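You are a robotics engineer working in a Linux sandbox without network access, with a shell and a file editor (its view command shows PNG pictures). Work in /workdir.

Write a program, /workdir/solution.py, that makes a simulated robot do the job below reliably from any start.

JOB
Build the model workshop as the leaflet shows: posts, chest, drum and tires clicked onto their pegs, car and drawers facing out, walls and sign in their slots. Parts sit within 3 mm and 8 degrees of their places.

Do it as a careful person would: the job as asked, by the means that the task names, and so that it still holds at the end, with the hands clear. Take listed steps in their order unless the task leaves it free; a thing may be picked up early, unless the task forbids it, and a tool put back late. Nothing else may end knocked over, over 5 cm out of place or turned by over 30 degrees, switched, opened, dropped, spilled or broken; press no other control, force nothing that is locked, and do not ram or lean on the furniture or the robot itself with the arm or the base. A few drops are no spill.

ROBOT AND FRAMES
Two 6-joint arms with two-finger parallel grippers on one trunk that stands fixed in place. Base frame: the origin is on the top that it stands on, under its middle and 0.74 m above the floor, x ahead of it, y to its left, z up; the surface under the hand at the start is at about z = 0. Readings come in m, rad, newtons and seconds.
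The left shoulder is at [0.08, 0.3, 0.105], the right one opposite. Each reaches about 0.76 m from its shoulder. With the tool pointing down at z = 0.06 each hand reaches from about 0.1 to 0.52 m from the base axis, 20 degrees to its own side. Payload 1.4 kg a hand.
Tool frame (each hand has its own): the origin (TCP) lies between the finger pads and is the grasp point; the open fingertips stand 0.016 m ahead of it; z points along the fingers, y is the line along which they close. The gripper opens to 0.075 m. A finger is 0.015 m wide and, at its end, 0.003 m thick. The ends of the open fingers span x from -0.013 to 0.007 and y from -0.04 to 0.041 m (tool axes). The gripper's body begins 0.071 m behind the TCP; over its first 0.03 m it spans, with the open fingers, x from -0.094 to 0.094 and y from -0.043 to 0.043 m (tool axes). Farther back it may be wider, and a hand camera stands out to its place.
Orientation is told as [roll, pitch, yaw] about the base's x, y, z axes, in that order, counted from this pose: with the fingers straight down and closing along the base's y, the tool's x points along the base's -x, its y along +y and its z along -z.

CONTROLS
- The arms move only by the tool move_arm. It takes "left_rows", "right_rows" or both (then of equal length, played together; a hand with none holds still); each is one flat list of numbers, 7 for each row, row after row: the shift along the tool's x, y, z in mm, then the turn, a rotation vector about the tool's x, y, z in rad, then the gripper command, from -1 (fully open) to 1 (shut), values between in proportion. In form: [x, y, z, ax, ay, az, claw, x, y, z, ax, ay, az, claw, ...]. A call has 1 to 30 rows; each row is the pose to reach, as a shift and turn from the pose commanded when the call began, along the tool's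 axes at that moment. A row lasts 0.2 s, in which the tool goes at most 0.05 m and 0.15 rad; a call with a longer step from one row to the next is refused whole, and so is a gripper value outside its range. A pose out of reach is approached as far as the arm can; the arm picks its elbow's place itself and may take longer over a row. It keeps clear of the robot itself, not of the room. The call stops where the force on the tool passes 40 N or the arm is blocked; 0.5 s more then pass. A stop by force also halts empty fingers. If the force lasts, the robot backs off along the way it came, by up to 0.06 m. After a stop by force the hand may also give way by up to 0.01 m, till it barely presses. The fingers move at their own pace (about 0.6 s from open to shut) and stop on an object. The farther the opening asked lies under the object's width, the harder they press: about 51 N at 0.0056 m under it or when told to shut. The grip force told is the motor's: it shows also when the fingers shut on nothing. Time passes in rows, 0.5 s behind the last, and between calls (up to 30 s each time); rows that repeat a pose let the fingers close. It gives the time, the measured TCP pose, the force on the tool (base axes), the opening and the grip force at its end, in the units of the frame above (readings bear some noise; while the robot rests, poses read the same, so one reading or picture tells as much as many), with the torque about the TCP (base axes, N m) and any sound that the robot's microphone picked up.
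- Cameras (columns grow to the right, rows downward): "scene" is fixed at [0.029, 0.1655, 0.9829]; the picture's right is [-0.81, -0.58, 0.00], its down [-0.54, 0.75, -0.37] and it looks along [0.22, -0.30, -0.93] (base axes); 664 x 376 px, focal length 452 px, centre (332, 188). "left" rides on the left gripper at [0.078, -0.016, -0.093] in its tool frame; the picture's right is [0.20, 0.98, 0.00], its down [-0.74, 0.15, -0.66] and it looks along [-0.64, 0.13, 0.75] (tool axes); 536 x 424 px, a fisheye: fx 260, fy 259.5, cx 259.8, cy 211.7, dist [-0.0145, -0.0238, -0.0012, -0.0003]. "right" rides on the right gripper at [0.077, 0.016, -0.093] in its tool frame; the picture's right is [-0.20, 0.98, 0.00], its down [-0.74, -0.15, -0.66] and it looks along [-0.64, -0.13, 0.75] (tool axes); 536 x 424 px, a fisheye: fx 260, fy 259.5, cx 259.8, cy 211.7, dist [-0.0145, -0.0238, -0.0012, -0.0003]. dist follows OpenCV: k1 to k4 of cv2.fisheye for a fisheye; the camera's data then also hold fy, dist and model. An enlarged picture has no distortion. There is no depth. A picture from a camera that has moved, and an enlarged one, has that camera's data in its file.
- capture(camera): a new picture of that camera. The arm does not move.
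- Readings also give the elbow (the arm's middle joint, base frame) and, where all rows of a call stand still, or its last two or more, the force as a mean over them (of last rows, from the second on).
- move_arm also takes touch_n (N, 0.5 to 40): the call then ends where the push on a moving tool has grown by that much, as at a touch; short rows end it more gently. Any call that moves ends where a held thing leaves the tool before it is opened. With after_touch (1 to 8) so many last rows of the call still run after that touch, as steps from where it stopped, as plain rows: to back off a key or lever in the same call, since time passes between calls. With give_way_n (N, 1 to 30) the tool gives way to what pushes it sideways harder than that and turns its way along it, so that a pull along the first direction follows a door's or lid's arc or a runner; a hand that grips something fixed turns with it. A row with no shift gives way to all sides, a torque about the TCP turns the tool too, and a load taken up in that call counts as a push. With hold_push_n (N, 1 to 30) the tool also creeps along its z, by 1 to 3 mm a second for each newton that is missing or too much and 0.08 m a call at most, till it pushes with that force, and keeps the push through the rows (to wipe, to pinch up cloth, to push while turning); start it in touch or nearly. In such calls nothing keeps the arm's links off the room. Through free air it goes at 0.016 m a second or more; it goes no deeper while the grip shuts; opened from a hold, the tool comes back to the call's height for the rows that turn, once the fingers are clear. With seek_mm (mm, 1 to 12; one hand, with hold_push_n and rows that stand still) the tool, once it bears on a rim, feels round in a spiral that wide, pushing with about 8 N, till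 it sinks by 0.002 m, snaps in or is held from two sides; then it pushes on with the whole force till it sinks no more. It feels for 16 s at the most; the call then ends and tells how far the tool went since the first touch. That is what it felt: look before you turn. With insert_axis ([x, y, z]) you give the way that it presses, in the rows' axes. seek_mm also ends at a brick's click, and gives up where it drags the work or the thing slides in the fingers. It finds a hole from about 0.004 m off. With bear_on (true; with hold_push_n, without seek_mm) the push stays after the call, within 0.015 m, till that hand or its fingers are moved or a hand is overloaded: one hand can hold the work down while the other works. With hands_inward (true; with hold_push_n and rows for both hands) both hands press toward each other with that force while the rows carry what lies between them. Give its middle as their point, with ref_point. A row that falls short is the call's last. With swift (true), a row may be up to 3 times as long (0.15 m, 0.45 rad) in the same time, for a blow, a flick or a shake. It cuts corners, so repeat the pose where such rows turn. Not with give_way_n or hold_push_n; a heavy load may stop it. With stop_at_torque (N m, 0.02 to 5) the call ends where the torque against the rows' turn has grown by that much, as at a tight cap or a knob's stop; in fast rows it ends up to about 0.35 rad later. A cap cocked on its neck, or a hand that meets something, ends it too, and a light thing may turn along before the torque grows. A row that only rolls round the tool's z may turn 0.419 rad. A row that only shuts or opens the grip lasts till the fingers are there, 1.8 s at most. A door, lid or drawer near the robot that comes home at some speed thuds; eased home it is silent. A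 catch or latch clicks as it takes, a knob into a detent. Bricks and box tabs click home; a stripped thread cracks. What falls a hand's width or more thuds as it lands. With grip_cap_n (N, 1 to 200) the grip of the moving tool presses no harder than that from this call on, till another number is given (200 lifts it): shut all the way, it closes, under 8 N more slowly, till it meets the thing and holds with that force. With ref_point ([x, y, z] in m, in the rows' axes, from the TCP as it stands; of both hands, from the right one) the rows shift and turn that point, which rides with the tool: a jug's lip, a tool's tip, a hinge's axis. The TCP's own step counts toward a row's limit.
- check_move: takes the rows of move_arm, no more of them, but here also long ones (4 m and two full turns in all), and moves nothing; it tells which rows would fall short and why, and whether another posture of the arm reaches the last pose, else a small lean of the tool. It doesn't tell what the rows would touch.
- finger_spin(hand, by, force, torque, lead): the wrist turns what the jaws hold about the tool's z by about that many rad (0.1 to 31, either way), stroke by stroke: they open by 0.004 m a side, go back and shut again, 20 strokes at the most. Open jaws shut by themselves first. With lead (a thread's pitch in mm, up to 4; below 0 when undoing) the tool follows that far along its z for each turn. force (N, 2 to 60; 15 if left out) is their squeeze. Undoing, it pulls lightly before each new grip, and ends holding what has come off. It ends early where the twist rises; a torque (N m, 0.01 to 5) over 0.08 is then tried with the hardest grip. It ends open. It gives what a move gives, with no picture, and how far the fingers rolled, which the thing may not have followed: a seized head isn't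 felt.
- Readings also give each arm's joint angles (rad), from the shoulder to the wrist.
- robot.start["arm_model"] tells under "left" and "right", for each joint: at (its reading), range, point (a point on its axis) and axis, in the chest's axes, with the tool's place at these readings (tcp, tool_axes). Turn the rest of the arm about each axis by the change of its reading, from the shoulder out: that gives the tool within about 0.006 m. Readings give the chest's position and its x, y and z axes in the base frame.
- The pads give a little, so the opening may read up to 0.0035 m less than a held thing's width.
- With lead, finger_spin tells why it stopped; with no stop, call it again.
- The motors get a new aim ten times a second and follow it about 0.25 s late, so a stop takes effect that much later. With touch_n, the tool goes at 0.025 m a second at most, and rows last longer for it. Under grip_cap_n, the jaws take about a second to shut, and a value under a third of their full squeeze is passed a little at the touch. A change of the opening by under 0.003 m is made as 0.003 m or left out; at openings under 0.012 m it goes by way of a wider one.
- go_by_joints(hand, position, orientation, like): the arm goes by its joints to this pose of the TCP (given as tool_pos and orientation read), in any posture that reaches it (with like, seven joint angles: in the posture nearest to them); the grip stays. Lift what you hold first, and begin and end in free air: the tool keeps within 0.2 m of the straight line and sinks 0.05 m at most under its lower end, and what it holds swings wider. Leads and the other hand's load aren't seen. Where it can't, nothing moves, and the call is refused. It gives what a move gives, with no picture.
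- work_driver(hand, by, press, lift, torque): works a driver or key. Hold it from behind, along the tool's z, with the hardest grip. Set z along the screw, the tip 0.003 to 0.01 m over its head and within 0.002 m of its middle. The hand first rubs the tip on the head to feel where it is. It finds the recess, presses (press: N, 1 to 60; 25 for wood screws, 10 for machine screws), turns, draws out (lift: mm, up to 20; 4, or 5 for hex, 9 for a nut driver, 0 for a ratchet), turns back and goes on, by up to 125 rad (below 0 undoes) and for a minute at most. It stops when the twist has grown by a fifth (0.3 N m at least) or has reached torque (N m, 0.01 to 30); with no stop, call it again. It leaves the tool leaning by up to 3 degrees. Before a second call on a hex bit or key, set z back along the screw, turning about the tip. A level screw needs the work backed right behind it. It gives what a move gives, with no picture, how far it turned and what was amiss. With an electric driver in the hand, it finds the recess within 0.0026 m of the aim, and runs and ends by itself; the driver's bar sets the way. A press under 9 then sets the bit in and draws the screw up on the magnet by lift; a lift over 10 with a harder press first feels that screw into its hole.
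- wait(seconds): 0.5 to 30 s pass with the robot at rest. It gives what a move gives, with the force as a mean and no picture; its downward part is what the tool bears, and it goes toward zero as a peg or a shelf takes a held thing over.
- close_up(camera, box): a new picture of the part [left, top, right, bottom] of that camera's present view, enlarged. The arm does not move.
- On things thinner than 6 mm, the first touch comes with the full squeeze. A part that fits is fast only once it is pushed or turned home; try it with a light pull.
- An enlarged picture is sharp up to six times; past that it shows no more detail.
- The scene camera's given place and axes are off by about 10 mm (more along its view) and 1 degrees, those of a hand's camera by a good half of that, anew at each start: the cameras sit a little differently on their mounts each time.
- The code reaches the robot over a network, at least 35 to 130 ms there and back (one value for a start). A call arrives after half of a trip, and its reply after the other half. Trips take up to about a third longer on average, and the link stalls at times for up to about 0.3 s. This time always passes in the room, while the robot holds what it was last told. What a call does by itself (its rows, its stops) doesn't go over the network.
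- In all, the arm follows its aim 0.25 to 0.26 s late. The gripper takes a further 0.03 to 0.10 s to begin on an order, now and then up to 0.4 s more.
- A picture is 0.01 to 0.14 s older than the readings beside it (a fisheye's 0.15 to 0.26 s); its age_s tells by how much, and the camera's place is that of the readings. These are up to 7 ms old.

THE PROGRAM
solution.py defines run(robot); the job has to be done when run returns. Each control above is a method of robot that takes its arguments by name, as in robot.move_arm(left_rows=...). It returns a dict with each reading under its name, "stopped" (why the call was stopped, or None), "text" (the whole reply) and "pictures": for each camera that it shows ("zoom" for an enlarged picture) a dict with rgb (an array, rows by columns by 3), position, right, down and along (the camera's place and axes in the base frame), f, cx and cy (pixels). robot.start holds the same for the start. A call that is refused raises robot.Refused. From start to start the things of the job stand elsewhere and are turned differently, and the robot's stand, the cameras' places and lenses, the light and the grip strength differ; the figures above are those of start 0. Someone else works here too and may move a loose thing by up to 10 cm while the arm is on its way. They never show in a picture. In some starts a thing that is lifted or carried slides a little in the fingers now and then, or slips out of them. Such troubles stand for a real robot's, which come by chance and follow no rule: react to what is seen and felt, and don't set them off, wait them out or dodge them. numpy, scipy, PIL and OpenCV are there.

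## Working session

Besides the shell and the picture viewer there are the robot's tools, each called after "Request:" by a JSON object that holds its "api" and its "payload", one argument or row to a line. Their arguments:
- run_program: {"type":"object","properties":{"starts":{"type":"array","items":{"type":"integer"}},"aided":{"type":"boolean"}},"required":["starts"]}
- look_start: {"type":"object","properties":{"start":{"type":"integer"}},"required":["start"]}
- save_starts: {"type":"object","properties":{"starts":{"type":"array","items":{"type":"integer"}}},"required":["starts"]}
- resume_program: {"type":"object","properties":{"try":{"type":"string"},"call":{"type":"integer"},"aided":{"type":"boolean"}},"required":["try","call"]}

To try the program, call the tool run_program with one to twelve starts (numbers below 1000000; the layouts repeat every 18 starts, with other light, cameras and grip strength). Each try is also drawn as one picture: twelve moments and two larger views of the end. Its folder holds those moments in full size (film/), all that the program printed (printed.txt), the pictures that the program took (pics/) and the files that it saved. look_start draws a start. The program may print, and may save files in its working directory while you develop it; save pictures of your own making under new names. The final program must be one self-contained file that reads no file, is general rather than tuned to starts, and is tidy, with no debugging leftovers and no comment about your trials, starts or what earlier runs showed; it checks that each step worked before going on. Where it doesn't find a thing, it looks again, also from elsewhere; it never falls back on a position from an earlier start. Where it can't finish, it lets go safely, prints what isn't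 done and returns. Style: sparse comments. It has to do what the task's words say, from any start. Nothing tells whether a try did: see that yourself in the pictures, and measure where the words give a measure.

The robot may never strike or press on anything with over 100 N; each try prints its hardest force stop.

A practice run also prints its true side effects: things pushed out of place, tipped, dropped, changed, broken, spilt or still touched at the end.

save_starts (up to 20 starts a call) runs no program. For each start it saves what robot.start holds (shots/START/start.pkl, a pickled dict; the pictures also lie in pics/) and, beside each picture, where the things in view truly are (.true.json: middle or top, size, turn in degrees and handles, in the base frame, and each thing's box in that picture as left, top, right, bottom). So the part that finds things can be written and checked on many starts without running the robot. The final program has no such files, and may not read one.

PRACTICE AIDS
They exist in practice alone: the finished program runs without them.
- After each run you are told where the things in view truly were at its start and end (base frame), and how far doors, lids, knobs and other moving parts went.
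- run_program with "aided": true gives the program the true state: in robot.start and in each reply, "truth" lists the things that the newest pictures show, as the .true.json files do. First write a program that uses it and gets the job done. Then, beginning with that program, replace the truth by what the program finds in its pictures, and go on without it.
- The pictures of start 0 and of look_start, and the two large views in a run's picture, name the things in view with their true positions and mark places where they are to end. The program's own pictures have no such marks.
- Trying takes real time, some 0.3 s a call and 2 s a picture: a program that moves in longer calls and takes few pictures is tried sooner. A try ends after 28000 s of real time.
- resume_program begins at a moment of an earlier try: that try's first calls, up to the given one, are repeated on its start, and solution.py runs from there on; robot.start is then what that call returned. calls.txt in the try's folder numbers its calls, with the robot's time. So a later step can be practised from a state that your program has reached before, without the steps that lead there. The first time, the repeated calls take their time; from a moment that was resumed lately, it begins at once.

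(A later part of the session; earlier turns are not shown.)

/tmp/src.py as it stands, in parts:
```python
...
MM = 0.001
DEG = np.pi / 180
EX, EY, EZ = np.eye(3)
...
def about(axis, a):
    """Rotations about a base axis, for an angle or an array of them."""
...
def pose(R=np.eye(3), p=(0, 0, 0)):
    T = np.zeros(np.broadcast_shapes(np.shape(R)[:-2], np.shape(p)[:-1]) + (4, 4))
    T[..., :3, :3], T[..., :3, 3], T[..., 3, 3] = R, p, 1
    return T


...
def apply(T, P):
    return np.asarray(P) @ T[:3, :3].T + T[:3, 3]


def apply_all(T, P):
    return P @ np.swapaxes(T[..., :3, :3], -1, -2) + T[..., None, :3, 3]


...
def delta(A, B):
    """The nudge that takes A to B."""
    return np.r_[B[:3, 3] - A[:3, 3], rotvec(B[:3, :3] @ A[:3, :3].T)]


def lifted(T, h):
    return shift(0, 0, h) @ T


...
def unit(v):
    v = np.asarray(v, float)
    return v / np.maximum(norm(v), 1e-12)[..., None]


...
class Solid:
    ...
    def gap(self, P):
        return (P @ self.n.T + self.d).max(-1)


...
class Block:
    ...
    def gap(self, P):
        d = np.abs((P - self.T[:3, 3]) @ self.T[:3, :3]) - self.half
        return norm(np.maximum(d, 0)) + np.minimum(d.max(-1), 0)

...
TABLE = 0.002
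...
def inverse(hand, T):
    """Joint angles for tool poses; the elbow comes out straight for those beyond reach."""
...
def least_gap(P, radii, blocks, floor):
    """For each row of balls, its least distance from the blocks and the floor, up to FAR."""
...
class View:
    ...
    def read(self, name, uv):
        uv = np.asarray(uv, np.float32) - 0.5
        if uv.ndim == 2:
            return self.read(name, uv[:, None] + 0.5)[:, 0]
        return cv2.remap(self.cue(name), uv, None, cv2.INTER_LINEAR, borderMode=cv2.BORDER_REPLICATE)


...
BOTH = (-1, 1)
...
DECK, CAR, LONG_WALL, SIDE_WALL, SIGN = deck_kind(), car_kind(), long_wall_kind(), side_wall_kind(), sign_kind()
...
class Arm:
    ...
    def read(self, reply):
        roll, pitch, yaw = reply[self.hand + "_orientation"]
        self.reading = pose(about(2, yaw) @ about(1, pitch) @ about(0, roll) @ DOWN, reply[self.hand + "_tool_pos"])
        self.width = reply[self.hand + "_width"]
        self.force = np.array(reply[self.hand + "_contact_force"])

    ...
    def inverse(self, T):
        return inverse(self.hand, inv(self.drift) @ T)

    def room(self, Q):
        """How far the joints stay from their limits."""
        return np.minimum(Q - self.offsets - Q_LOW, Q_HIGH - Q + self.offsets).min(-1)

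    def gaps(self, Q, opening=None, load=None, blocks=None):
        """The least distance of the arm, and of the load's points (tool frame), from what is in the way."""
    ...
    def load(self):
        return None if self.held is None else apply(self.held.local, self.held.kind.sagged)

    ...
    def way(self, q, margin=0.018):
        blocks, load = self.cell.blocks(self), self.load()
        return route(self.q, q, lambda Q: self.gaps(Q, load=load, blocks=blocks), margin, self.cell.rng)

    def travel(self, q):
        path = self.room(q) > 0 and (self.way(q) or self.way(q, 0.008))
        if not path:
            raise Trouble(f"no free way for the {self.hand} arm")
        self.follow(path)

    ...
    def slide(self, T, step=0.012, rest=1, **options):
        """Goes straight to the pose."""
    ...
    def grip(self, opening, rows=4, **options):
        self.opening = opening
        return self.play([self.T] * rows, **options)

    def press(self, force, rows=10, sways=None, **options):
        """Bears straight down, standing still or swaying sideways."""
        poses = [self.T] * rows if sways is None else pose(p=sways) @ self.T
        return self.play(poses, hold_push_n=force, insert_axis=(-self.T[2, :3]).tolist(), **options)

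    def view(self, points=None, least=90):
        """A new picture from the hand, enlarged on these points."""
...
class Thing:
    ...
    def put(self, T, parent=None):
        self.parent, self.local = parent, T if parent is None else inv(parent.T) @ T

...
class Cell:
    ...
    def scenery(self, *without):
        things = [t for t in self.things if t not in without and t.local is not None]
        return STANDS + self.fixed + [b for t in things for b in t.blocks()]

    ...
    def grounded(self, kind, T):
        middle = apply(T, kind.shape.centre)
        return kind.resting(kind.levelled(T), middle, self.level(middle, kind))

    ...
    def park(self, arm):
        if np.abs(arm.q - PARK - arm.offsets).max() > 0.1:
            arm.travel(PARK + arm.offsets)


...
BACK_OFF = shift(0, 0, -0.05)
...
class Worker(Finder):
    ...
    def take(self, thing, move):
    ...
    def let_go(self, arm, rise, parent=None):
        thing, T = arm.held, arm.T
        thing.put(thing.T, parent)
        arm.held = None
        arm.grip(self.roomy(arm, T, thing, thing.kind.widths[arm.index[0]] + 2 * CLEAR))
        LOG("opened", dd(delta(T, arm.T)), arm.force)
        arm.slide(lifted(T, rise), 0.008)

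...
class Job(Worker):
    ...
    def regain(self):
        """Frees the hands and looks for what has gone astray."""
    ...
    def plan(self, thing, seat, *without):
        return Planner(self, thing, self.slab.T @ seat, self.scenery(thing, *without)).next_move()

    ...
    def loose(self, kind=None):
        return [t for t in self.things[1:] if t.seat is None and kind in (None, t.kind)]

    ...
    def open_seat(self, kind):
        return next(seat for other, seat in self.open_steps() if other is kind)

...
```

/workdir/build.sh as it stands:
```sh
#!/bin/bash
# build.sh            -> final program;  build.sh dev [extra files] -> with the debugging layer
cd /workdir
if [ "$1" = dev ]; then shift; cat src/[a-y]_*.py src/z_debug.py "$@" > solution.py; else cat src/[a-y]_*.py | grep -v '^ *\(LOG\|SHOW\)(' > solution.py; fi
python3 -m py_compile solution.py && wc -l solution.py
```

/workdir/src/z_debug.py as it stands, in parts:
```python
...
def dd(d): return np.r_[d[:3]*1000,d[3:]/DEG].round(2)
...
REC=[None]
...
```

```bash
cd /workdir && cat > exp/corner.py <<'E'
def _tr(name): return [(np.round(np.multiply(t['centre'],1000)).tolist(),t['yaw'],t['tilt']) for t in REC[0].truth if name in t['name']]
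def _stop(s): pass
Job.build=Job.finish=Job.leave=_stop
def _after(job):
    t=job.loose(LONG_WALL)[0];m=job.plan(t,job.open_seat(LONG_WALL));job.take(t,m);arm=m.arm
    for yaw in (-60,-45,-75,120,135,-90):
      for lean in (25,-25):
        G=pose(about(2,yaw*DEG)@about(0,lean*DEG),(0.30,-0.2,0.03));q=arm.inverse(G@inv(t.local))
        if arm.held and arm.room(q)>0.05 and arm.way(q):
            arm.travel(q);job.let_go(arm,0.06)
    t.put(job.grounded(LONG_WALL,t.T));t.astray=True
    job.regain();print('found',t.middle,t.T[:3,:3],_tr('long brick'))
    arm=job.arms[1];job.park(job.arms[0])
    for cap in (15,200):
        c=[]
        for s in BOTH:
          for f in BOTH:
            p=apply(t.T,np.array([s*(112.5-9),0,80-9])*MM);y=unit(t.T[:3,:3]@[s*f,0,-f]*[1,1,0])
            T=pose(np.c_[np.cross(y,-EZ),y,-EZ],[p[0],p[1],TABLE+0.016]);c.append((min(arm.room(arm.inverse(T)),20*arm.gaps(arm.inverse(T)[None],0.06,blocks=job.scenery(t))[0]),T))
        r,T=max(c,key=lambda x:x[0]);print('room',r)
        arm.opening=0.055;arm.travel(arm.inverse(lifted(T,0.04)));arm.slide(lifted(T,0.004),0.006);arm.press(3,8);print('down',dd(delta(T,arm.T)),arm.force)
        arm.grip(0,6,grip_cap_n=cap);arm.view();print(cap,'w',arm.width,_tr('long brick'))
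        arm.slide(lifted(arm.T,0.03),0.004);arm.view();print('w',arm.width,_tr('long brick'))
        for k in range(3): arm.grip(0,15);arm.view();print('w',arm.width,_tr('long brick'))
        arm.slide(lifted(T,0.004),0.004,touch_n=10);arm.grip(0.055);arm.slide(lifted(T,0.04))
        t.astray=True;job.regain();print('found',t.middle,t.T[:3,:3],_tr('long brick'))
E
./py res.py 29_84 515 exp/corner.py
```

```text
2813 solution.py
```

Request:
{"api": "resume_program", "payload": {
  "try": "029_start84",
  "call": 515,
  "aided": true
}}

```text
start 84: the program ran to its end; ended at 925 s after 24 calls; force stops 1, the hardest at 48 N; side effects: gar back is still touched; picture: runs/030_start84/film.png
truly, at the start (base frame, m): workshop floor slab middle [0.371, 0.051, 0.013], turned -85.0 degrees; long brick wall middle [0.343, 0.357, 0.051], turned 5.0 degrees; notched brick wall middle [0.347, 0.312, 0.051], turned 5.0 degrees; notched brick wall middle [0.351, 0.267, 0.051], turned 5.0 degrees; workshop sign middle [0.47, 0.121, 0.016], turned -86.0 degrees; lift deck middle [0.397, -0.172, 0.009], turned -62.0 degrees; show coupe middle [0.374, -0.299, 0.016], turned 176.0 degrees; lift post middle [0.239, -0.065, 0.009], turned -159.0 degrees; lift post middle [0.284, -0.166, 0.009], turned 173.0 degrees; tool chest middle [0.292, -0.24, 0.01], turned 42.0 degrees; oil drum middle [0.459, -0.282, 0.01], turned 106.0 degrees; tire stack middle [0.244, 0.122, 0.013], turned -37.0 degrees; dashboard middle [0.343, 0.465, 0.017], turned -85.0 degrees; push bar middle [0.426, 0.488, 0.01], turned -85.0 degrees; flat box leaflet middle [0.579, 0.421, 0.133], turned 95.0 degrees; windshield middle [0.249, 0.451, 0.015], turned -85.0 degrees
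truly, at the end (base frame, m): workshop floor slab middle [0.371, 0.051, 0.013], turned -85.0 degrees; long brick wall middle [0.194, 0.4, 0.072], turned 20.0 degrees; notched brick wall middle [0.347, 0.312, 0.051], turned 5.0 degrees; notched brick wall middle [0.351, 0.267, 0.051], turned 5.0 degrees; workshop sign middle [0.179, -0.03, 0.014], turned -90.0 degrees; lift deck middle [0.369, 0.089, 0.049], turned -85.0 degrees; show coupe middle [0.369, 0.089, 0.065], turned -175.0 degrees; lift post middle [0.366, 0.132, 0.04], turned -152.0 degrees; tool chest middle [0.424, -0.007, 0.032], turned -85.0 degrees; oil drum middle [0.378, -0.031, 0.029], turned 155.0 degrees; tire stack middle [0.332, -0.005, 0.029], turned -68.0 degrees; windshield middle [0.249, 0.451, 0.015], turned -85.0 degrees; open cab middle [0.241, 0.541, 0.019], turned -85.0 degrees; dashboard middle [0.343, 0.465, 0.017], turned -85.0 degrees; pickup bed middle [0.335, 0.549, 0.014], turned -85.0 degrees; push bar middle [0.426, 0.488, 0.01], turned -85.0 degrees
the left arm was held up on its way
not done: long wall, side wall, side wall, sign
```

```bash
cd /workdir && python3 - <<'E'
s=open('exp/corner.py').read()
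a=s.index("    for yaw in");b=s.index("    t.put(job.grounded")
s=s[:a]+'''    g=np.random.default_rng(0);n=20000
    G=pose(about(2,g.uniform(0,6.3,n))@about(0,g.choice([-1,1],n)*g.uniform(0.5,1.2,n)),g.uniform([0.15,-0.3,0.03],[0.42,-0.05,0.03],(n,3)))
    G=G[arm.room(arm.inverse(G@inv(t.local)))>0.08];B=job.scenery(t)
    F=np.array([job.grounded(LONG_WALL,T) for T in G]);gap=least_gap(apply_all(F,LONG_WALL.skin),np.zeros(len(LONG_WALL.skin)),B,-1);print(len(G),gap.max())
    for T in G[np.argsort(-gap)]:
        q=arm.inverse(T@inv(t.local))
        if arm.gaps(q[None],load=arm.load())[0]>0.005 and arm.way(q):
            arm.travel(q);t.put(t.T);arm.held=None;arm.grip(0.04);arm.slide(arm.T@BACK_OFF);break
    assert not arm.held
'''+s[b:]
open('exp/corner.py','w').write(s)
E
./py res.py 29_84 515 exp/corner.py
```

```text
2817 solution.py
```

Request:
{"api": "resume_program", "payload": {
  "try": "029_start84",
  "call": 515,
  "aided": true
}}

```text
start 84: the program ran to its end; ended at 1062 s after 89 calls; force stops 0; side effects: none; picture: runs/031_start84/film.png
truly, at the start (base frame, m): workshop floor slab middle [0.371, 0.051, 0.013], turned -85.0 degrees; long brick wall middle [0.343, 0.357, 0.051], turned 5.0 degrees; notched brick wall middle [0.347, 0.312, 0.051], turned 5.0 degrees; notched brick wall middle [0.351, 0.267, 0.051], turned 5.0 degrees; workshop sign middle [0.47, 0.121, 0.016], turned -86.0 degrees; lift deck middle [0.397, -0.172, 0.009], turned -62.0 degrees; show coupe middle [0.374, -0.299, 0.016], turned 176.0 degrees; lift post middle [0.239, -0.065, 0.009], turned -159.0 degrees; lift post middle [0.284, -0.166, 0.009], turned 173.0 degrees; tool chest middle [0.292, -0.24, 0.01], turned 42.0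 degrees; oil drum middle [0.459, -0.282, 0.01], turned 106.0 degrees; tire stack middle [0.244, 0.122, 0.013], turned -37.0 degrees; dashboard middle [0.343, 0.465, 0.017], turned -85.0 degrees; push bar middle [0.426, 0.488, 0.01], turned -85.0 degrees; flat box leaflet middle [0.579, 0.421, 0.133], turned 95.0 degrees; windshield middle [0.249, 0.451, 0.015], turned -85.0 degrees
truly, at the end (base frame, m): workshop floor slab middle [0.371, 0.051, 0.013], turned -85.0 degrees; long brick wall middle [0.261, -0.26, 0.004], turned -123.0 degrees; notched brick wall middle [0.347, 0.312, 0.051], turned 5.0 degrees; notched brick wall middle [0.351, 0.267, 0.051], turned 5.0 degrees; workshop sign middle [0.179, -0.03, 0.014], turned -90.0 degrees; lift deck middle [0.369, 0.089, 0.049], turned -85.0 degrees; show coupe middle [0.369, 0.089, 0.065], turned -175.0 degrees; lift post middle [0.366, 0.132, 0.04], turned -152.0 degrees; lift post middle [0.373, 0.046, 0.04], turned 157.0 degrees; tool chest middle [0.424, -0.007, 0.032], turned -85.0 degrees; oil drum middle [0.378, -0.031, 0.029], turned 155.0 degrees; tire stack middle [0.332, -0.005, 0.029], turned -68.0 degrees; windshield middle [0.249, 0.451, 0.015], turned -85.0 degrees; dashboard middle [0.343, 0.465, 0.017], turned -85.0 degrees; open cab middle [0.241, 0.541, 0.019], turned -85.0 degrees; pickup bed middle [0.335, 0.549, 0.014], turned -85.0 degrees
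5008 0.04
found [ 0.265 -0.217  0.005] [[ 0.539 -0.009 -0.842]
 [ 0.842 -0.008  0.539]
 [-0.012 -1.     0.004]] [([266.0, -215.0, 4.0], -123.0, 90)]
room 0.1599999999999997
down [-0.54  1.94  0.8  -0.08 -0.3   0.09] [1.4 1.6 4.4]
15 w 0.0 [([262.0, -233.0, 4.0], -126.0, 90)]
w 0.0 [([262.0, -233.0, 4.0], -126.0, 90)]
w 0.0 [([262.0, -233.0, 4.0], -126.0, 90)]
w 0.0 [([262.0, -233.0, 4.0], -126.0, 90)]
w 0.0 [([262.0, -233.0, 4.0], -126.0, 90)]
found [ 0.261 -0.24   0.005] [[-0.491  0.013 -0.871]
 [-0.871  0.007  0.492]
 [ 0.013  1.     0.008]] [([261.0, -240.0, 4.0], -119.0, 90)]
room 0.16000000000000142
down [-1.27 -0.21  0.36  0.16  0.19 -0.2 ] [-1.5 -1.4  4.7]
200 w 0.0 [([261.0, -260.0, 4.0], -123.0, 90)]
w 0.0 [([261.0, -260.0, 4.0], -123.0, 90)]
w 0.0 [([261.0, -260.0, 4.0], -123.0, 90)]
w 0.0 [([261.0, -260.0, 4.0], -123.0, 90)]
w 0.0 [([261.0, -260.0, 4.0], -123.0, 90)]
found [ 0.261 -0.262  0.005] [[-0.55   0.011 -0.835]
 [-0.835  0.01   0.55 ]
 [ 0.015  1.     0.004]] [([261.0, -260.0, 4.0], -123.0, 90)]
not done: long wall, side wall, side wall, sign
```

```bash
cd /workdir && ./build.sh && grep -n "LOG\|SHOW\|truth\|open(" solution.py; awk 'length>120' solution.py | wc -l; python3 -m pyflakes solution.py 2>&1 | head; cp solution.py bak/solution_032.py
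```

```text
2658 solution.py
0
python3.13: No module named pyflakes
```

Request:
{"api": "run_program", "payload": {
  "starts": [202,203,204,205,206,207,208,209,210,211,212,213]
}}

```text
start 202: the program ran to its end; ended at 1161 s after 780 calls; force stops 0; side effects: none; picture: runs/032_start202/film.png
truly, at the start (base frame, m): workshop floor slab middle [0.385, 0.016, 0.013], turned -95.0 degrees; long brick wall middle [0.41, 0.317, 0.051], turned -3.0 degrees; notched brick wall middle [0.408, 0.272, 0.051], turned -3.0 degrees; notched brick wall middle [0.405, 0.227, 0.051], turned -3.0 degrees; workshop sign middle [0.403, 0.183, 0.021], turned -3.0 degrees; lift deck middle [0.262, -0.188, 0.009], turned -86.0 degrees; show coupe middle [0.277, -0.315, 0.016], turned -161.0 degrees; lift post middle [0.258, -0.011, 0.009], turned 23.0 degrees; lift post middle [0.382, -0.262, 0.009], turned 142.0 degrees; tool chest middle [0.415, -0.195, 0.01], turned -103.0 degrees; oil drum middle [0.508, -0.012, 0.01], turned -137.0 degrees; tire stack middle [0.478, -0.243, 0.013], turned 176.0 degrees; dashboard middle [0.426, 0.424, 0.017], turned -93.0 degrees; windshield middle [0.331, 0.424, 0.015], turned -93.0 degrees; push bar middle [0.512, 0.435, 0.01], turned -93.0 degrees; open cab middle [0.336, 0.514, 0.019], turned -93.0 degrees
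truly, at the end (base frame, m): workshop floor slab middle [0.385, 0.016, 0.013], turned -95.0 degrees; long brick wall middle [0.456, 0.01, 0.053], turned -95.0 degrees; notched brick wall middle [0.395, 0.126, 0.053], turned -5.0 degrees; notched brick wall middle [0.376, -0.094, 0.053], turned -5.0 degrees; workshop sign middle [0.331, 0.02, 0.1], turned -95.0 degrees; lift deck middle [0.39, 0.054, 0.049], turned -95.0 degrees; show coupe middle [0.391, 0.055, 0.065], turned 175.0 degrees; lift post middle [0.387, 0.011, 0.04], turned 156.0 degrees; lift post middle [0.394, 0.097, 0.04], turned 173.0 degrees; tool chest middle [0.428, -0.05, 0.032], turned -95.0 degrees; oil drum middle [0.378, -0.066, 0.029], turned 52.0 degrees; windshield middle [0.331, 0.424, 0.015], turned -93.0 degrees; open cab middle [0.336, 0.514, 0.019], turned -93.0 degrees; dashboard middle [0.426, 0.424, 0.017], turned -93.0 degrees; pickup bed middle [0.431, 0.509, 0.014], turned -93.0 degrees; push bar middle [0.512, 0.435, 0.01], turned -93.0 degrees
the workshop is built

start 203: the program ran to its end; ended at 1309 s after 882 calls; force stops 0; side effects: none; picture: runs/032_start203/film.png
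truly, at the start (base frame, m): workshop floor slab middle [0.309, -0.007, 0.013], turned -175.0 degrees; long brick wall middle [0.343, 0.279, 0.051], turned 7.0 degrees; notched brick wall middle [0.348, 0.234, 0.051], turned 7.0 degrees; notched brick wall middle [0.354, 0.189, 0.051], turned 7.0 degrees; workshop sign middle [0.359, 0.144, 0.021], turned 7.0 degrees; lift deck middle [0.329, -0.232, 0.009], turned -79.0 degrees; show coupe middle [0.435, -0.364, 0.015], turned -52.0 degrees; lift post middle [0.512, -0.274, 0.009], turned -36.0 degrees; lift post middle [0.263, -0.369, 0.007], turned -144.0 degrees; tool chest middle [0.337, -0.321, 0.01], turned 9.0 degrees; oil drum middle [0.483, 0.025, 0.01], turned -154.0 degrees; tire stack middle [0.273, -0.126, 0.013], turned -125.0 degrees; dashboard middle [0.34, 0.386, 0.017], turned -83.0 degrees; push bar middle [0.423, 0.411, 0.01], turned -83.0 degrees; flat box leaflet middle [0.578, 0.349, 0.133], turned 97.0 degrees; windshield middle [0.246, 0.37, 0.015], turned -83.0 degrees
truly, at the end (base frame, m): workshop floor slab middle [0.308, -0.007, 0.013], turned -175.0 degrees; long brick wall middle [0.315, -0.078, 0.053], turned 5.0 degrees; notched brick wall middle [0.418, 0.004, 0.053], turned -85.0 degrees; notched brick wall middle [0.199, -0.016, 0.053], turned -85.0 degrees; workshop sign middle [0.303, 0.048, 0.1], turned 5.0 degrees; lift deck middle [0.347, -0.005, 0.049], turned 5.0 degrees; show coupe middle [0.345, -0.005, 0.065], turned 96.0 degrees; lift post middle [0.304, -0.009, 0.04], turned 147.0 degrees; lift post middle [0.389, -0.001, 0.04], turned 54.0 degrees; tool chest middle [0.251, -0.06, 0.032], turned -175.0 degrees; oil drum middle [0.227, -0.014, 0.029],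 turned 92.0 degrees; tire stack middle [0.253, 0.032, 0.029], turned -132.0 degrees; windshield middle [0.246, 0.37, 0.015], turned -83.0 degrees; open cab middle [0.236, 0.46, 0.019], turned -83.0 degrees; dashboard middle [0.34, 0.386, 0.017], turned -83.0 degrees; pickup bed middle [0.33, 0.471, 0.014], turned -83.0 degrees
the deck is not where it was
the drum may not stand as it was put
the workshop is built

start 204: the program ran to its end; ended at 1099 s after 678 calls; force stops 0; side effects: none; picture: runs/032_start204/film.png
truly, at the start (base frame, m): workshop floor slab middle [0.288, 0.073, 0.013], turned -168.0 degrees; long brick wall middle [0.338, 0.402, 0.051], turned 1.0 degrees; notched brick wall middle [0.339, 0.357, 0.051], turned 1.0 degrees; notched brick wall middle [0.34, 0.312, 0.051], turned 1.0 degrees; workshop sign middle [0.341, 0.267, 0.021], turned 1.0 degrees; lift deck middle [0.32, -0.126, 0.009], turned -83.0 degrees; show coupe middle [0.3, -0.255, 0.015], turned -107.0 degrees; lift post middle [0.137, 0.197, 0.007], turned -17.0 degrees; lift post middle [0.461, 0.067, 0.009], turned -166.0 degrees; tool chest middle [0.208, -0.218, 0.01], turned 157.0 degrees; oil drum middle [0.386, -0.25, 0.01], turned -75.0 degrees; tire stack middle [0.454, -0.122, 0.013], turned 112.0 degrees; model workshop leaflet middle [0.59, 0.004, 0.133], turned -89.0 degrees; flat box leaflet middle [0.578, 0.449, 0.133], turned 91.0 degrees; pickup bed middle [0.344, 0.595, 0.014], turned -89.0 degrees; open cab middle [0.249, 0.593, 0.019], turned -89.0 degrees
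truly, at the end (base frame, m): workshop floor slab middle [0.288, 0.073, 0.013], turned -168.0 degrees; long brick wall middle [0.303, 0.003, 0.053], turned 12.0 degrees; notched brick wall middle [0.181, 0.051, 0.053], turned -78.0 degrees; notched brick wall middle [0.396, 0.095, 0.053], turned -78.0 degrees; workshop sign middle [0.277, 0.125, 0.1], turned 12.0 degrees; lift deck middle [0.326, 0.078, 0.049], turned 12.0 degrees; show coupe middle [0.327, 0.078, 0.065], turned 101.0 degrees; lift post middle [0.284, 0.07, 0.04], turned -63.0 degrees; lift post middle [0.368, 0.087, 0.04], turned -58.0 degrees; tool chest middle [0.237, 0.013, 0.032], turned -169.0 degrees; oil drum middle [0.208, 0.056, 0.029], turned 152.0 degrees; tire stack middle [0.229, 0.105, 0.029], turned 172.0 degrees; windshield middle [0.251, 0.503, 0.015], turned -89.0 degrees; dashboard middle [0.346, 0.51, 0.017], turned -89.0 degrees; push bar middle [0.431, 0.526, 0.01], turned -89.0 degrees; fuel tank middle [0.429, 0.606, 0.014], turned -89.0 degrees
the drum may not stand as it was put
the workshop is built

start 205: the program ran to its end; ended at 1324 s after 837 calls; force stops 0; side effects: none; picture: runs/032_start205/film.png
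truly, at the start (base frame, m): workshop floor slab middle [0.326, 0.055, 0.013], turned 3.0 degrees; long brick wall middle [0.353, 0.374, 0.051], turned 2.0 degrees; notched brick wall middle [0.355, 0.329, 0.051], turned 2.0 degrees; notched brick wall middle [0.357, 0.284, 0.051], turned 2.0 degrees; workshop sign middle [0.359, 0.239, 0.021], turned 2.0 degrees; lift deck middle [0.399, -0.104, 0.009], turned -84.0 degrees; show coupe middle [0.389, -0.272, 0.016], turned -32.0 degrees; lift post middle [0.48, 0.081, 0.009], turned -10.0 degrees; lift post middle [0.289, -0.185, 0.009], turned -115.0 degrees; tool chest middle [0.22, -0.11, 0.009], turned -24.0 degrees; oil drum middle [0.477, -0.01, 0.01], turned 72.0 degrees; tire stack middle [0.294, -0.247, 0.013], turned -48.0 degrees; dashboard middle [0.359, 0.481, 0.017], turned -88.0 degrees; flat box leaflet middle [0.593, 0.426, 0.133], turned 92.0 degrees; windshield middle [0.264, 0.473, 0.015], turned -88.0 degrees; push bar middle [0.443, 0.5, 0.01], turned -88.0 degrees
truly, at the end (base frame, m): workshop floor slab middle [0.326, 0.055, 0.013], turned 3.0 degrees; long brick wall middle [0.322, 0.126, 0.053], turned 3.0 degrees; notched brick wall middle [0.215, 0.05, 0.053], turned 93.0 degrees; notched brick wall middle [0.436, 0.061, 0.053], turned 93.0 degrees; workshop sign middle [0.328, 0.001, 0.1], turned 3.0 degrees; lift deck middle [0.288, 0.056, 0.049], turned 3.0 degrees; show coupe middle [0.287, 0.056, 0.065], turned -87.0 degrees; lift post middle [0.245, 0.054, 0.04], turned -64.0 degrees; lift post middle [0.33, 0.058, 0.04], turned -59.0 degrees; tool chest middle [0.385, 0.106, 0.032], turned 2.0 degrees; oil drum middle [0.408, 0.059, 0.029], turned 20.0 degrees; tire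 stack middle [0.38, 0.014, 0.029], turned -71.0 degrees; windshield middle [0.264, 0.473, 0.015], turned -88.0 degrees; dashboard middle [0.359, 0.481, 0.017], turned -88.0 degrees; open cab middle [0.261, 0.563, 0.019], turned -88.0 degrees; pickup bed middle [0.356, 0.566, 0.014], turned -88.0 degrees
the workshop is built

start 206: the program ran to its end; ended at 1208 s after 754 calls; force stops 0; side effects: none; picture: runs/032_start206/film.png
truly, at the start (base frame, m): workshop floor slab middle [0.286, -0.005, 0.013], turned 1.0 degrees; long brick wall middle [0.325, 0.271, 0.051], turned 4.0 degrees; notched brick wall middle [0.329, 0.226, 0.051], turned 4.0 degrees; notched brick wall middle [0.332, 0.181, 0.051], turned 4.0 degrees; workshop sign middle [0.336, 0.137, 0.021], turned 4.0 degrees; lift deck middle [0.399, -0.181, 0.009], turned -122.0 degrees; show coupe middle [0.433, -0.371, 0.015], turned 57.0 degrees; lift post middle [0.204, -0.138, 0.008], turned 164.0 degrees; lift post middle [0.268, -0.315, 0.009], turned 63.0 degrees; tool chest middle [0.272, -0.218, 0.01], turned -78.0 degrees; oil drum middle [0.348, -0.364, 0.01], turned 115.0 degrees; tire stack middle [0.274, -0.37, 0.013], turned -57.0 degrees; dashboard middle [0.327, 0.379, 0.017], turned -86.0 degrees; push bar middle [0.411, 0.4, 0.01], turned -86.0 degrees; flat box leaflet middle [0.563, 0.332, 0.133], turned 94.0 degrees; windshield middle [0.233, 0.367, 0.015], turned -86.0 degrees
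truly, at the end (base frame, m): workshop floor slab middle [0.286, -0.005, 0.013], turned 1.0 degrees; long brick wall middle [0.285, 0.067, 0.053], turned 1.0 degrees; notched brick wall middle [0.396, -0.003, 0.053], turned 91.0 degrees; notched brick wall middle [0.176, -0.007, 0.053], turned 91.0 degrees; workshop sign middle [0.285, -0.059, 0.1], turned 1.0 degrees; lift deck middle [0.248, -0.003, 0.049], turned 1.0 degrees; show coupe middle [0.247, -0.003, 0.065], turned -89.0 degrees; lift post middle [0.205, -0.004, 0.04], turned 169.0 degrees; lift post middle [0.291, -0.002, 0.04], turned -90.0 degrees; oil drum middle [0.368, -0.003, 0.029], turned 41.0 degrees; tire stack middle [0.338, -0.048, 0.029], turned -58.0 degrees; windshield middle [0.233, 0.367, 0.015], turned -86.0 degrees; dashboard middle [0.327, 0.379, 0.017], turned -86.0 degrees; pickup bed middle [0.321, 0.464, 0.014], turned -86.0 degrees; push bar middle [0.411, 0.4, 0.01], turned -86.0 degrees; fuel tank middle [0.405, 0.48, 0.014], turned -86.0 degrees
the drum is not where it was
the workshop is built

start 207: the program ran to its end; ended at 1208 s after 780 calls; force stops 0; side effects: none; picture: runs/032_start207/film.png
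truly, at the start (base frame, m): workshop floor slab middle [0.293, 0.024, 0.013], turned -90.0 degrees; long brick wall middle [0.327, 0.334, 0.051], turned -1.0 degrees; notched brick wall middle [0.326, 0.289, 0.051], turned -1.0 degrees; notched brick wall middle [0.326, 0.244, 0.051], turned -1.0 degrees; workshop sign middle [0.334, 0.369, 0.016], turned -3.0 degrees; lift deck middle [0.307, -0.166, 0.009], turned -91.0 degrees; show coupe middle [0.327, -0.302, 0.015], turned 111.0 degrees; lift post middle [0.169, 0.155, 0.007], turned 32.0 degrees; lift post middle [0.416, -0.25, 0.009], turned 31.0 degrees; tool chest middle [0.393, -0.159, 0.016], turned -93.0 degrees; oil drum middle [0.434, -0.085, 0.01], turned -93.0 degrees; tire stack middle [0.162, -0.212, 0.012], turned 21.0 degrees; dashboard middle [0.339, 0.441, 0.017], turned -91.0 degrees; windshield middle [0.244, 0.438, 0.015], turned -91.0 degrees; push bar middle [0.424, 0.455, 0.01], turned -91.0 degrees; open cab middle [0.246, 0.528, 0.019], turned -91.0 degrees
truly, at the end (base frame, m): workshop floor slab middle [0.293, 0.024, 0.013], turned -90.0 degrees; long brick wall middle [0.364, 0.024, 0.053], turned -90.0 degrees; notched brick wall middle [0.293, 0.134, 0.053], turned 0.0 degrees; notched brick wall middle [0.293, -0.086, 0.053], turned 0.0 degrees; workshop sign middle [0.239, 0.024, 0.1], turned -90.0 degrees; lift deck middle [0.295, 0.062, 0.049], turned -90.0 degrees; show coupe middle [0.294, 0.062, 0.065], turned -180.0 degrees; lift post middle [0.295, 0.019, 0.04], turned -156.0 degrees; lift post middle [0.295, 0.105, 0.04], turned -155.0 degrees; tool chest middle [0.341, -0.038, 0.032], turned -90.0 degrees; oil drum middle [0.293, -0.058, 0.029], turned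 -159.0 degrees; tire stack middle [0.249, -0.028, 0.029], turned -4.0 degrees; windshield middle [0.244, 0.438, 0.015], turned -91.0 degrees; dashboard middle [0.339, 0.441, 0.017], turned -91.0 degrees; open cab middle [0.246, 0.528, 0.019], turned -91.0 degrees; pickup bed middle [0.341, 0.526, 0.014], turned -91.0 degrees
the workshop is built

start 208: the program ran to its end; ended at 1241 s after 789 calls; force stops 0; side effects: none; picture: runs/032_start208/film.png
truly, at the start (base frame, m): workshop floor slab middle [0.377, -0.055, 0.013], turned -92.0 degrees; long brick wall middle [0.415, 0.251, 0.051], turned -5.0 degrees; notched brick wall middle [0.411, 0.206, 0.051], turned -5.0 degrees; notched brick wall middle [0.407, 0.161, 0.051], turned -5.0 degrees; workshop sign middle [0.403, 0.116, 0.021], turned -5.0 degrees; lift deck middle [0.353, -0.277, 0.009], turned -84.0 degrees; show coupe middle [0.387, -0.386, 0.016], turned 171.0 degrees; lift post middle [0.25, 0.026, 0.009], turned 169.0 degrees; lift post middle [0.222, -0.253, 0.009], turned 145.0 degrees; tool chest middle [0.455, -0.318, 0.01], turned -22.0 degrees; oil drum middle [0.503, 0.049, 0.01], turned 14.0 degrees; tire stack middle [0.236, -0.336, 0.013], turned -172.0 degrees; dashboard middle [0.434, 0.357, 0.017], turned -95.0 degrees; windshield middle [0.339, 0.36, 0.015], turned -95.0 degrees; push bar middle [0.52, 0.365, 0.01], turned -95.0 degrees; open cab middle [0.347, 0.45, 0.019], turned -95.0 degrees
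truly, at the end (base frame, m): workshop floor slab middle [0.377, -0.055, 0.013], turned -92.0 degrees; long brick wall middle [0.448, -0.057, 0.053], turned -92.0 degrees; notched brick wall middle [0.38, 0.055, 0.053], turned -1.0 degrees; notched brick wall middle [0.374, -0.165, 0.053], turned -2.0 degrees; workshop sign middle [0.323, -0.053, 0.1], turned -91.0 degrees; lift deck middle [0.38, -0.017, 0.049], turned -92.0 degrees; show coupe middle [0.379, -0.017, 0.065], turned 179.0 degrees; lift post middle [0.381, 0.026, 0.04], turned 174.0 degrees; lift post middle [0.379, -0.06, 0.04], turned -175.0 degrees; tool chest middle [0.423, -0.119, 0.032], turned -92.0 degrees; oil drum middle [0.375, -0.137, 0.029], turned 14.0 degrees; tire stack middle [0.332, -0.106, 0.029], turned -158.0 degrees; windshield middle [0.339, 0.36, 0.015], turned -95.0 degrees; open cab middle [0.347, 0.45, 0.019], turned -95.0 degrees; dashboard middle [0.434, 0.357, 0.017], turned -95.0 degrees; pickup bed middle [0.442, 0.442, 0.014], turned -95.0 degrees
truly, parts that move: flat teal box left lid wing turns from 90 (shut) to 0 (open) degrees: 0 at the start, 0 to 0 on the way, 0 at the end
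the grip on the post is amiss
the chest slipped out of the hand
the workshop is built

start 209: the program ran to its end; ended at 1190 s after 799 calls; force stops 0; side effects: none; picture: runs/032_start209/film.png
truly, at the start (base frame, m): workshop floor slab middle [0.279, -0.04, 0.013], turned -162.0 degrees; long brick wall middle [0.322, 0.258, 0.051], turned 6.0 degrees; notched brick wall middle [0.326, 0.213, 0.051], turned 6.0 degrees; notched brick wall middle [0.331, 0.169, 0.051], turned 6.0 degrees; workshop sign middle [0.335, 0.124, 0.021], turned 6.0 degrees; lift deck middle [0.374, -0.239, 0.009], turned -83.0 degrees; show coupe middle [0.339, -0.376, 0.016], turned 147.0 degrees; lift post middle [0.472, -0.271, 0.009], turned -61.0 degrees; lift post middle [0.224, -0.319, 0.007], turned 140.0 degrees; tool chest middle [0.445, 0.002, 0.01], turned 75.0 degrees; oil drum middle [0.266, -0.23, 0.01], turned -140.0 degrees; tire stack middle [0.289, -0.278, 0.013], turned 9.0 degrees; dashboard middle [0.321, 0.366, 0.017], turned -84.0 degrees; windshield middle [0.227, 0.352, 0.015], turned -84.0 degrees; push bar middle [0.404, 0.39, 0.01], turned -84.0 degrees; pickup bed middle [0.313, 0.451, 0.014], turned -84.0 degrees
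truly, at the end (base frame, m): workshop floor slab middle [0.279, -0.04, 0.013], turned -162.0 degrees; long brick wall middle [0.3, -0.107, 0.053], turned 18.0 degrees; notched brick wall middle [0.383, -0.005, 0.053], turned -72.0 degrees; notched brick wall middle [0.174, -0.074, 0.053], turned -72.0 degrees; workshop sign middle [0.26, 0.011, 0.1], turned -162.0 degrees; lift deck middle [0.315, -0.03, 0.049], turned 18.0 degrees; show coupe middle [0.314, -0.03, 0.065], turned 108.0 degrees; lift post middle [0.356, -0.017, 0.04], turned 131.0 degrees; lift post middle [0.275, -0.043, 0.04], turned -81.0 degrees; tool chest middle [0.235, -0.105, 0.032], turned -162.0 degrees; tire stack middle [0.216, -0.014, 0.029], turned 9.0 degrees; open cab middle [0.218, 0.441, 0.019], turned -84.0 degrees; windshield middle [0.227, 0.352, 0.015], turned -84.0 degrees; dashboard middle [0.321, 0.366, 0.017], turned -84.0 degrees; pickup bed middle [0.313, 0.451, 0.014], turned -84.0 degrees; push bar middle [0.404, 0.39, 0.01], turned -84.0 degrees
the workshop is built

start 210: the program ran to its end; ended at 1147 s after 752 calls; force stops 0; side effects: none; picture: runs/032_start210/film.png
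truly, at the start (base frame, m): workshop floor slab middle [0.371, 0.051, 0.013], turned -85.0 degrees; long brick wall middle [0.343, 0.357, 0.051], turned 5.0 degrees; notched brick wall middle [0.347, 0.312, 0.051], turned 5.0 degrees; notched brick wall middle [0.351, 0.267, 0.051], turned 5.0 degrees; workshop sign middle [0.47, 0.121, 0.016], turned -86.0 degrees; lift deck middle [0.397, -0.172, 0.009], turned -62.0 degrees; show coupe middle [0.374, -0.299, 0.016], turned 176.0 degrees; lift post middle [0.239, -0.065, 0.009], turned -159.0 degrees; lift post middle [0.284, -0.166, 0.009], turned 173.0 degrees; tool chest middle [0.292, -0.24, 0.01], turned 42.0 degrees; oil drum middle [0.459, -0.282, 0.01], turned 106.0 degrees; tire stack middle [0.244, 0.122, 0.013], turned -37.0 degrees; dashboard middle [0.343, 0.465, 0.017], turned -85.0 degrees; push bar middle [0.426, 0.488, 0.01], turned -85.0 degrees; flat box leaflet middle [0.579, 0.421, 0.133], turned 95.0 degrees; windshield middle [0.249, 0.451, 0.015], turned -85.0 degrees
truly, at the end (base frame, m): workshop floor slab middle [0.371, 0.051, 0.013], turned -85.0 degrees; long brick wall middle [0.442, 0.057, 0.053], turned -85.0 degrees; notched brick wall middle [0.381, -0.059, 0.053], turned 5.0 degrees; notched brick wall middle [0.361, 0.161, 0.053], turned 5.0 degrees; workshop sign middle [0.317, 0.045, 0.1], turned -85.0 degrees; lift deck middle [0.369, 0.089, 0.049], turned -85.0 degrees; show coupe middle [0.369, 0.089, 0.065], turned -175.0 degrees; lift post middle [0.365, 0.132, 0.04], turned -137.0 degrees; lift post middle [0.373, 0.046, 0.04], turned 148.0 degrees; tool chest middle [0.424, -0.007, 0.032], turned -85.0 degrees; tire stack middle [0.332, -0.005, 0.029],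 turned -14.0 degrees; windshield middle [0.249, 0.451, 0.015], turned -85.0 degrees; open cab middle [0.241, 0.541, 0.019], turned -85.0 degrees; dashboard middle [0.343, 0.465, 0.017], turned -85.0 degrees; pickup bed middle [0.335, 0.549, 0.014], turned -85.0 degrees; push bar middle [0.426, 0.488, 0.01], turned -85.0 degrees
the workshop is built

start 211: the program ran to its end; ended at 1092 s after 745 calls; force stops 0; side effects: none; picture: runs/032_start211/film.png
truly, at the start (base frame, m): workshop floor slab middle [0.345, -0.034, 0.013], turned -92.0 degrees; long brick wall middle [0.379, 0.266, 0.051], turned 0.0 degrees; notched brick wall middle [0.379, 0.221, 0.051], turned 0.0 degrees; notched brick wall middle [0.379, 0.176, 0.051], turned 0.0 degrees; workshop sign middle [0.235, 0.097, 0.016], turned 90.0 degrees; lift deck middle [0.339, -0.228, 0.009], turned -84.0 degrees; show coupe middle [0.389, -0.381, 0.015], turned 90.0 degrees; lift post middle [0.319, -0.403, 0.007], turned -103.0 degrees; lift post middle [0.253, -0.353, 0.009], turned 1.0 degrees; tool chest middle [0.484, -0.208, 0.01], turned 65.0 degrees; oil drum middle [0.233, -0.262, 0.009], turned 48.0 degrees; tire stack middle [0.471, -0.266, 0.013], turned -4.0 degrees; dashboard middle [0.388, 0.373, 0.017], turned -90.0 degrees; push bar middle [0.473, 0.389, 0.01], turned -90.0 degrees; windshield middle [0.293, 0.368, 0.015], turned -90.0 degrees; pickup bed middle [0.388, 0.458, 0.014], turned -90.0 degrees
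truly, at the end (base frame, m): workshop floor slab middle [0.345, -0.034, 0.013], turned -92.0 degrees; long brick wall middle [0.416, -0.036, 0.053], turned -92.0 degrees; notched brick wall middle [0.342, -0.145, 0.053], turned -1.0 degrees; notched brick wall middle [0.348, 0.076, 0.053], turned -1.0 degrees; workshop sign middle [0.291, -0.031, 0.1], turned 89.0 degrees; lift deck middle [0.348, 0.004, 0.049], turned -92.0 degrees; show coupe middle [0.348, 0.004, 0.065], turned 178.0 degrees; lift post middle [0.347, -0.039, 0.04], turned 77.0 degrees; lift post middle [0.349, 0.047, 0.04], turned 171.0 degrees; tool chest middle [0.391, -0.097, 0.032], turned -91.0 degrees; oil drum middle [0.343, -0.116, 0.029], turned 155.0 degrees; tire stack middle [0.3, -0.085, 0.029], turned 7.0 degrees; windshield middle [0.293, 0.368, 0.015], turned -90.0 degrees; open cab middle [0.293, 0.458, 0.019], turned -90.0 degrees; dashboard middle [0.388, 0.373, 0.017], turned -90.0 degrees; pickup bed middle [0.388, 0.458, 0.014], turned -90.0 degrees
the workshop is built

start 212: the program ran to its end; ended at 1117 s after 693 calls; force stops 0; side effects: none; picture: runs/032_start212/film.png
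truly, at the start (base frame, m): workshop floor slab middle [0.294, -0.041, 0.013], turned 176.0 degrees; long brick wall middle [0.383, 0.311, 0.051], turned -3.0 degrees; notched brick wall middle [0.381, 0.266, 0.051], turned -3.0 degrees; notched brick wall middle [0.379, 0.221, 0.051], turned -3.0 degrees; workshop sign middle [0.377, 0.176, 0.021], turned -3.0 degrees; lift deck middle [0.33, -0.201, 0.009], turned -97.0 degrees; show coupe middle [0.367, -0.34, 0.015], turned -116.0 degrees; lift post middle [0.229, -0.21, 0.009], turned 115.0 degrees; lift post middle [0.284, -0.337, 0.009], turned -123.0 degrees; tool chest middle [0.439, 0.099, 0.01], turned 174.0 degrees; oil drum middle [0.469, -0.286, 0.01], turned 92.0 degrees; tire stack middle [0.211, -0.304, 0.013], turned -100.0 degrees; dashboard middle [0.398, 0.417, 0.017], turned -93.0 degrees; windshield middle [0.303, 0.417, 0.015], turned -93.0 degrees; push bar middle [0.484, 0.428, 0.01], turned -93.0 degrees; pickup bed middle [0.402, 0.502, 0.014], turned -93.0 degrees
truly, at the end (base frame, m): workshop floor slab middle [0.294, -0.041, 0.013], turned 176.0 degrees; long brick wall middle [0.289, -0.112, 0.053], turned -4.0 degrees; notched brick wall middle [0.404, -0.049, 0.053], turned -94.0 degrees; notched brick wall middle [0.184, -0.033, 0.053], turned -94.0 degrees; workshop sign middle [0.297, 0.013, 0.1], turned -4.0 degrees; lift deck middle [0.332, -0.046, 0.049], turned -4.0 degrees; show coupe middle [0.331, -0.045, 0.065], turned 86.0 degrees; lift post middle [0.374, -0.049, 0.04], turned 17.0 degrees; lift post middle [0.289, -0.043, 0.04], turned 18.0 degrees; tool chest middle [0.228, -0.084, 0.032], turned 176.0 degrees; oil drum middle [0.212, -0.035, 0.029],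 turned 84.0 degrees; tire stack middle [0.245, 0.007, 0.029], turned -66.0 degrees; windshield middle [0.303, 0.417, 0.015], turned -93.0 degrees; open cab middle [0.307, 0.507, 0.019], turned -93.0 degrees; dashboard middle [0.398, 0.417, 0.017], turned -93.0 degrees; pickup bed middle [0.402, 0.502, 0.014], turned -93.0 degrees
the car is not where it was
the workshop is built

start 213: the program ran to its end; ended at 1171 s after 745 calls; force stops 0; side effects: none; picture: runs/032_start213/film.png
truly, at the start (base frame, m): workshop floor slab middle [0.344, 0.097, 0.013], turned -89.0 degrees; long brick wall middle [0.346, 0.375, 0.051], turned 0.0 degrees; notched brick wall middle [0.346, 0.33, 0.051], turned 0.0 degrees; notched brick wall middle [0.346, 0.285, 0.051], turned 0.0 degrees; workshop sign middle [0.346, 0.24, 0.021], turned 0.0 degrees; lift deck middle [0.32, -0.157, 0.009], turned -84.0 degrees; show coupe middle [0.214, -0.061, 0.015], turned 178.0 degrees; lift post middle [0.136, -0.122, 0.007], turned 25.0 degrees; lift post middle [0.447, -0.172, 0.009], turned -2.0 degrees; tool chest middle [0.423, -0.091, 0.01], turned -137.0 degrees; oil drum middle [0.236, 0.019, 0.01], turned 93.0 degrees; tire stack middle [0.453, -0.033, 0.013], turned 173.0 degrees; dashboard middle [0.355, 0.482, 0.017], turned -90.0 degrees; flat box leaflet middle [0.587, 0.418, 0.133], turned 90.0 degrees; push bar middle [0.44, 0.498, 0.01], turned -90.0 degrees; windshield middle [0.26, 0.477, 0.015], turned -90.0 degrees
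truly, at the end (base frame, m): workshop floor slab middle [0.344, 0.097, 0.013], turned -90.0 degrees; long brick wall middle [0.415, 0.098, 0.053], turned -90.0 degrees; notched brick wall middle [0.343, 0.207, 0.053], turned 1.0 degrees; notched brick wall middle [0.345, -0.013, 0.053], turned 1.0 degrees; workshop sign middle [0.29, 0.096, 0.1], turned -89.0 degrees; lift deck middle [0.346, 0.134, 0.049], turned -90.0 degrees; show coupe middle [0.345, 0.134, 0.065], turned 180.0 degrees; lift post middle [0.345, 0.178, 0.04], turned 143.0 degrees; lift post middle [0.346, 0.092, 0.04], turned -174.0 degrees; tool chest middle [0.393, 0.035, 0.032], turned -89.0 degrees; oil drum middle [0.345, 0.015, 0.029], turned -178.0 degrees; tire stack middle [0.3, 0.044, 0.029], turned -161.0 degrees; windshield middle [0.26, 0.477, 0.015], turned -90.0 degrees; dashboard middle [0.355, 0.482, 0.017], turned -90.0 degrees; open cab middle [0.26, 0.567, 0.019], turned -90.0 degrees; pickup bed middle [0.355, 0.567, 0.014], turned -90.0 degrees
the workshop is built
```

```bash
cd /workdir && cmp solution.py bak/solution_032.py && echo same && wc -l solution.py && ls runs | tail -14 && ls runs/032_start202 runs/032_start202/film
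```

```text
same
2658 solution.py
030_start84
031_start84
032_start202
032_start203
032_start204
032_start205
032_start206
032_start207
032_start208
032_start209
032_start210
032_start211
032_start212
032_start213
runs/032_start202:
calls.txt
film
film.png
pics
printed.txt
solution.py

runs/032_start202/film:
00_0s.png
01_45s.png
02_85s.png
03_128s.png
04_198s.png
05_284s.png
06_354s.png
07_516s.png
08_711s.png
09_882s.png
10_1034s.png
11_1161s.png
```

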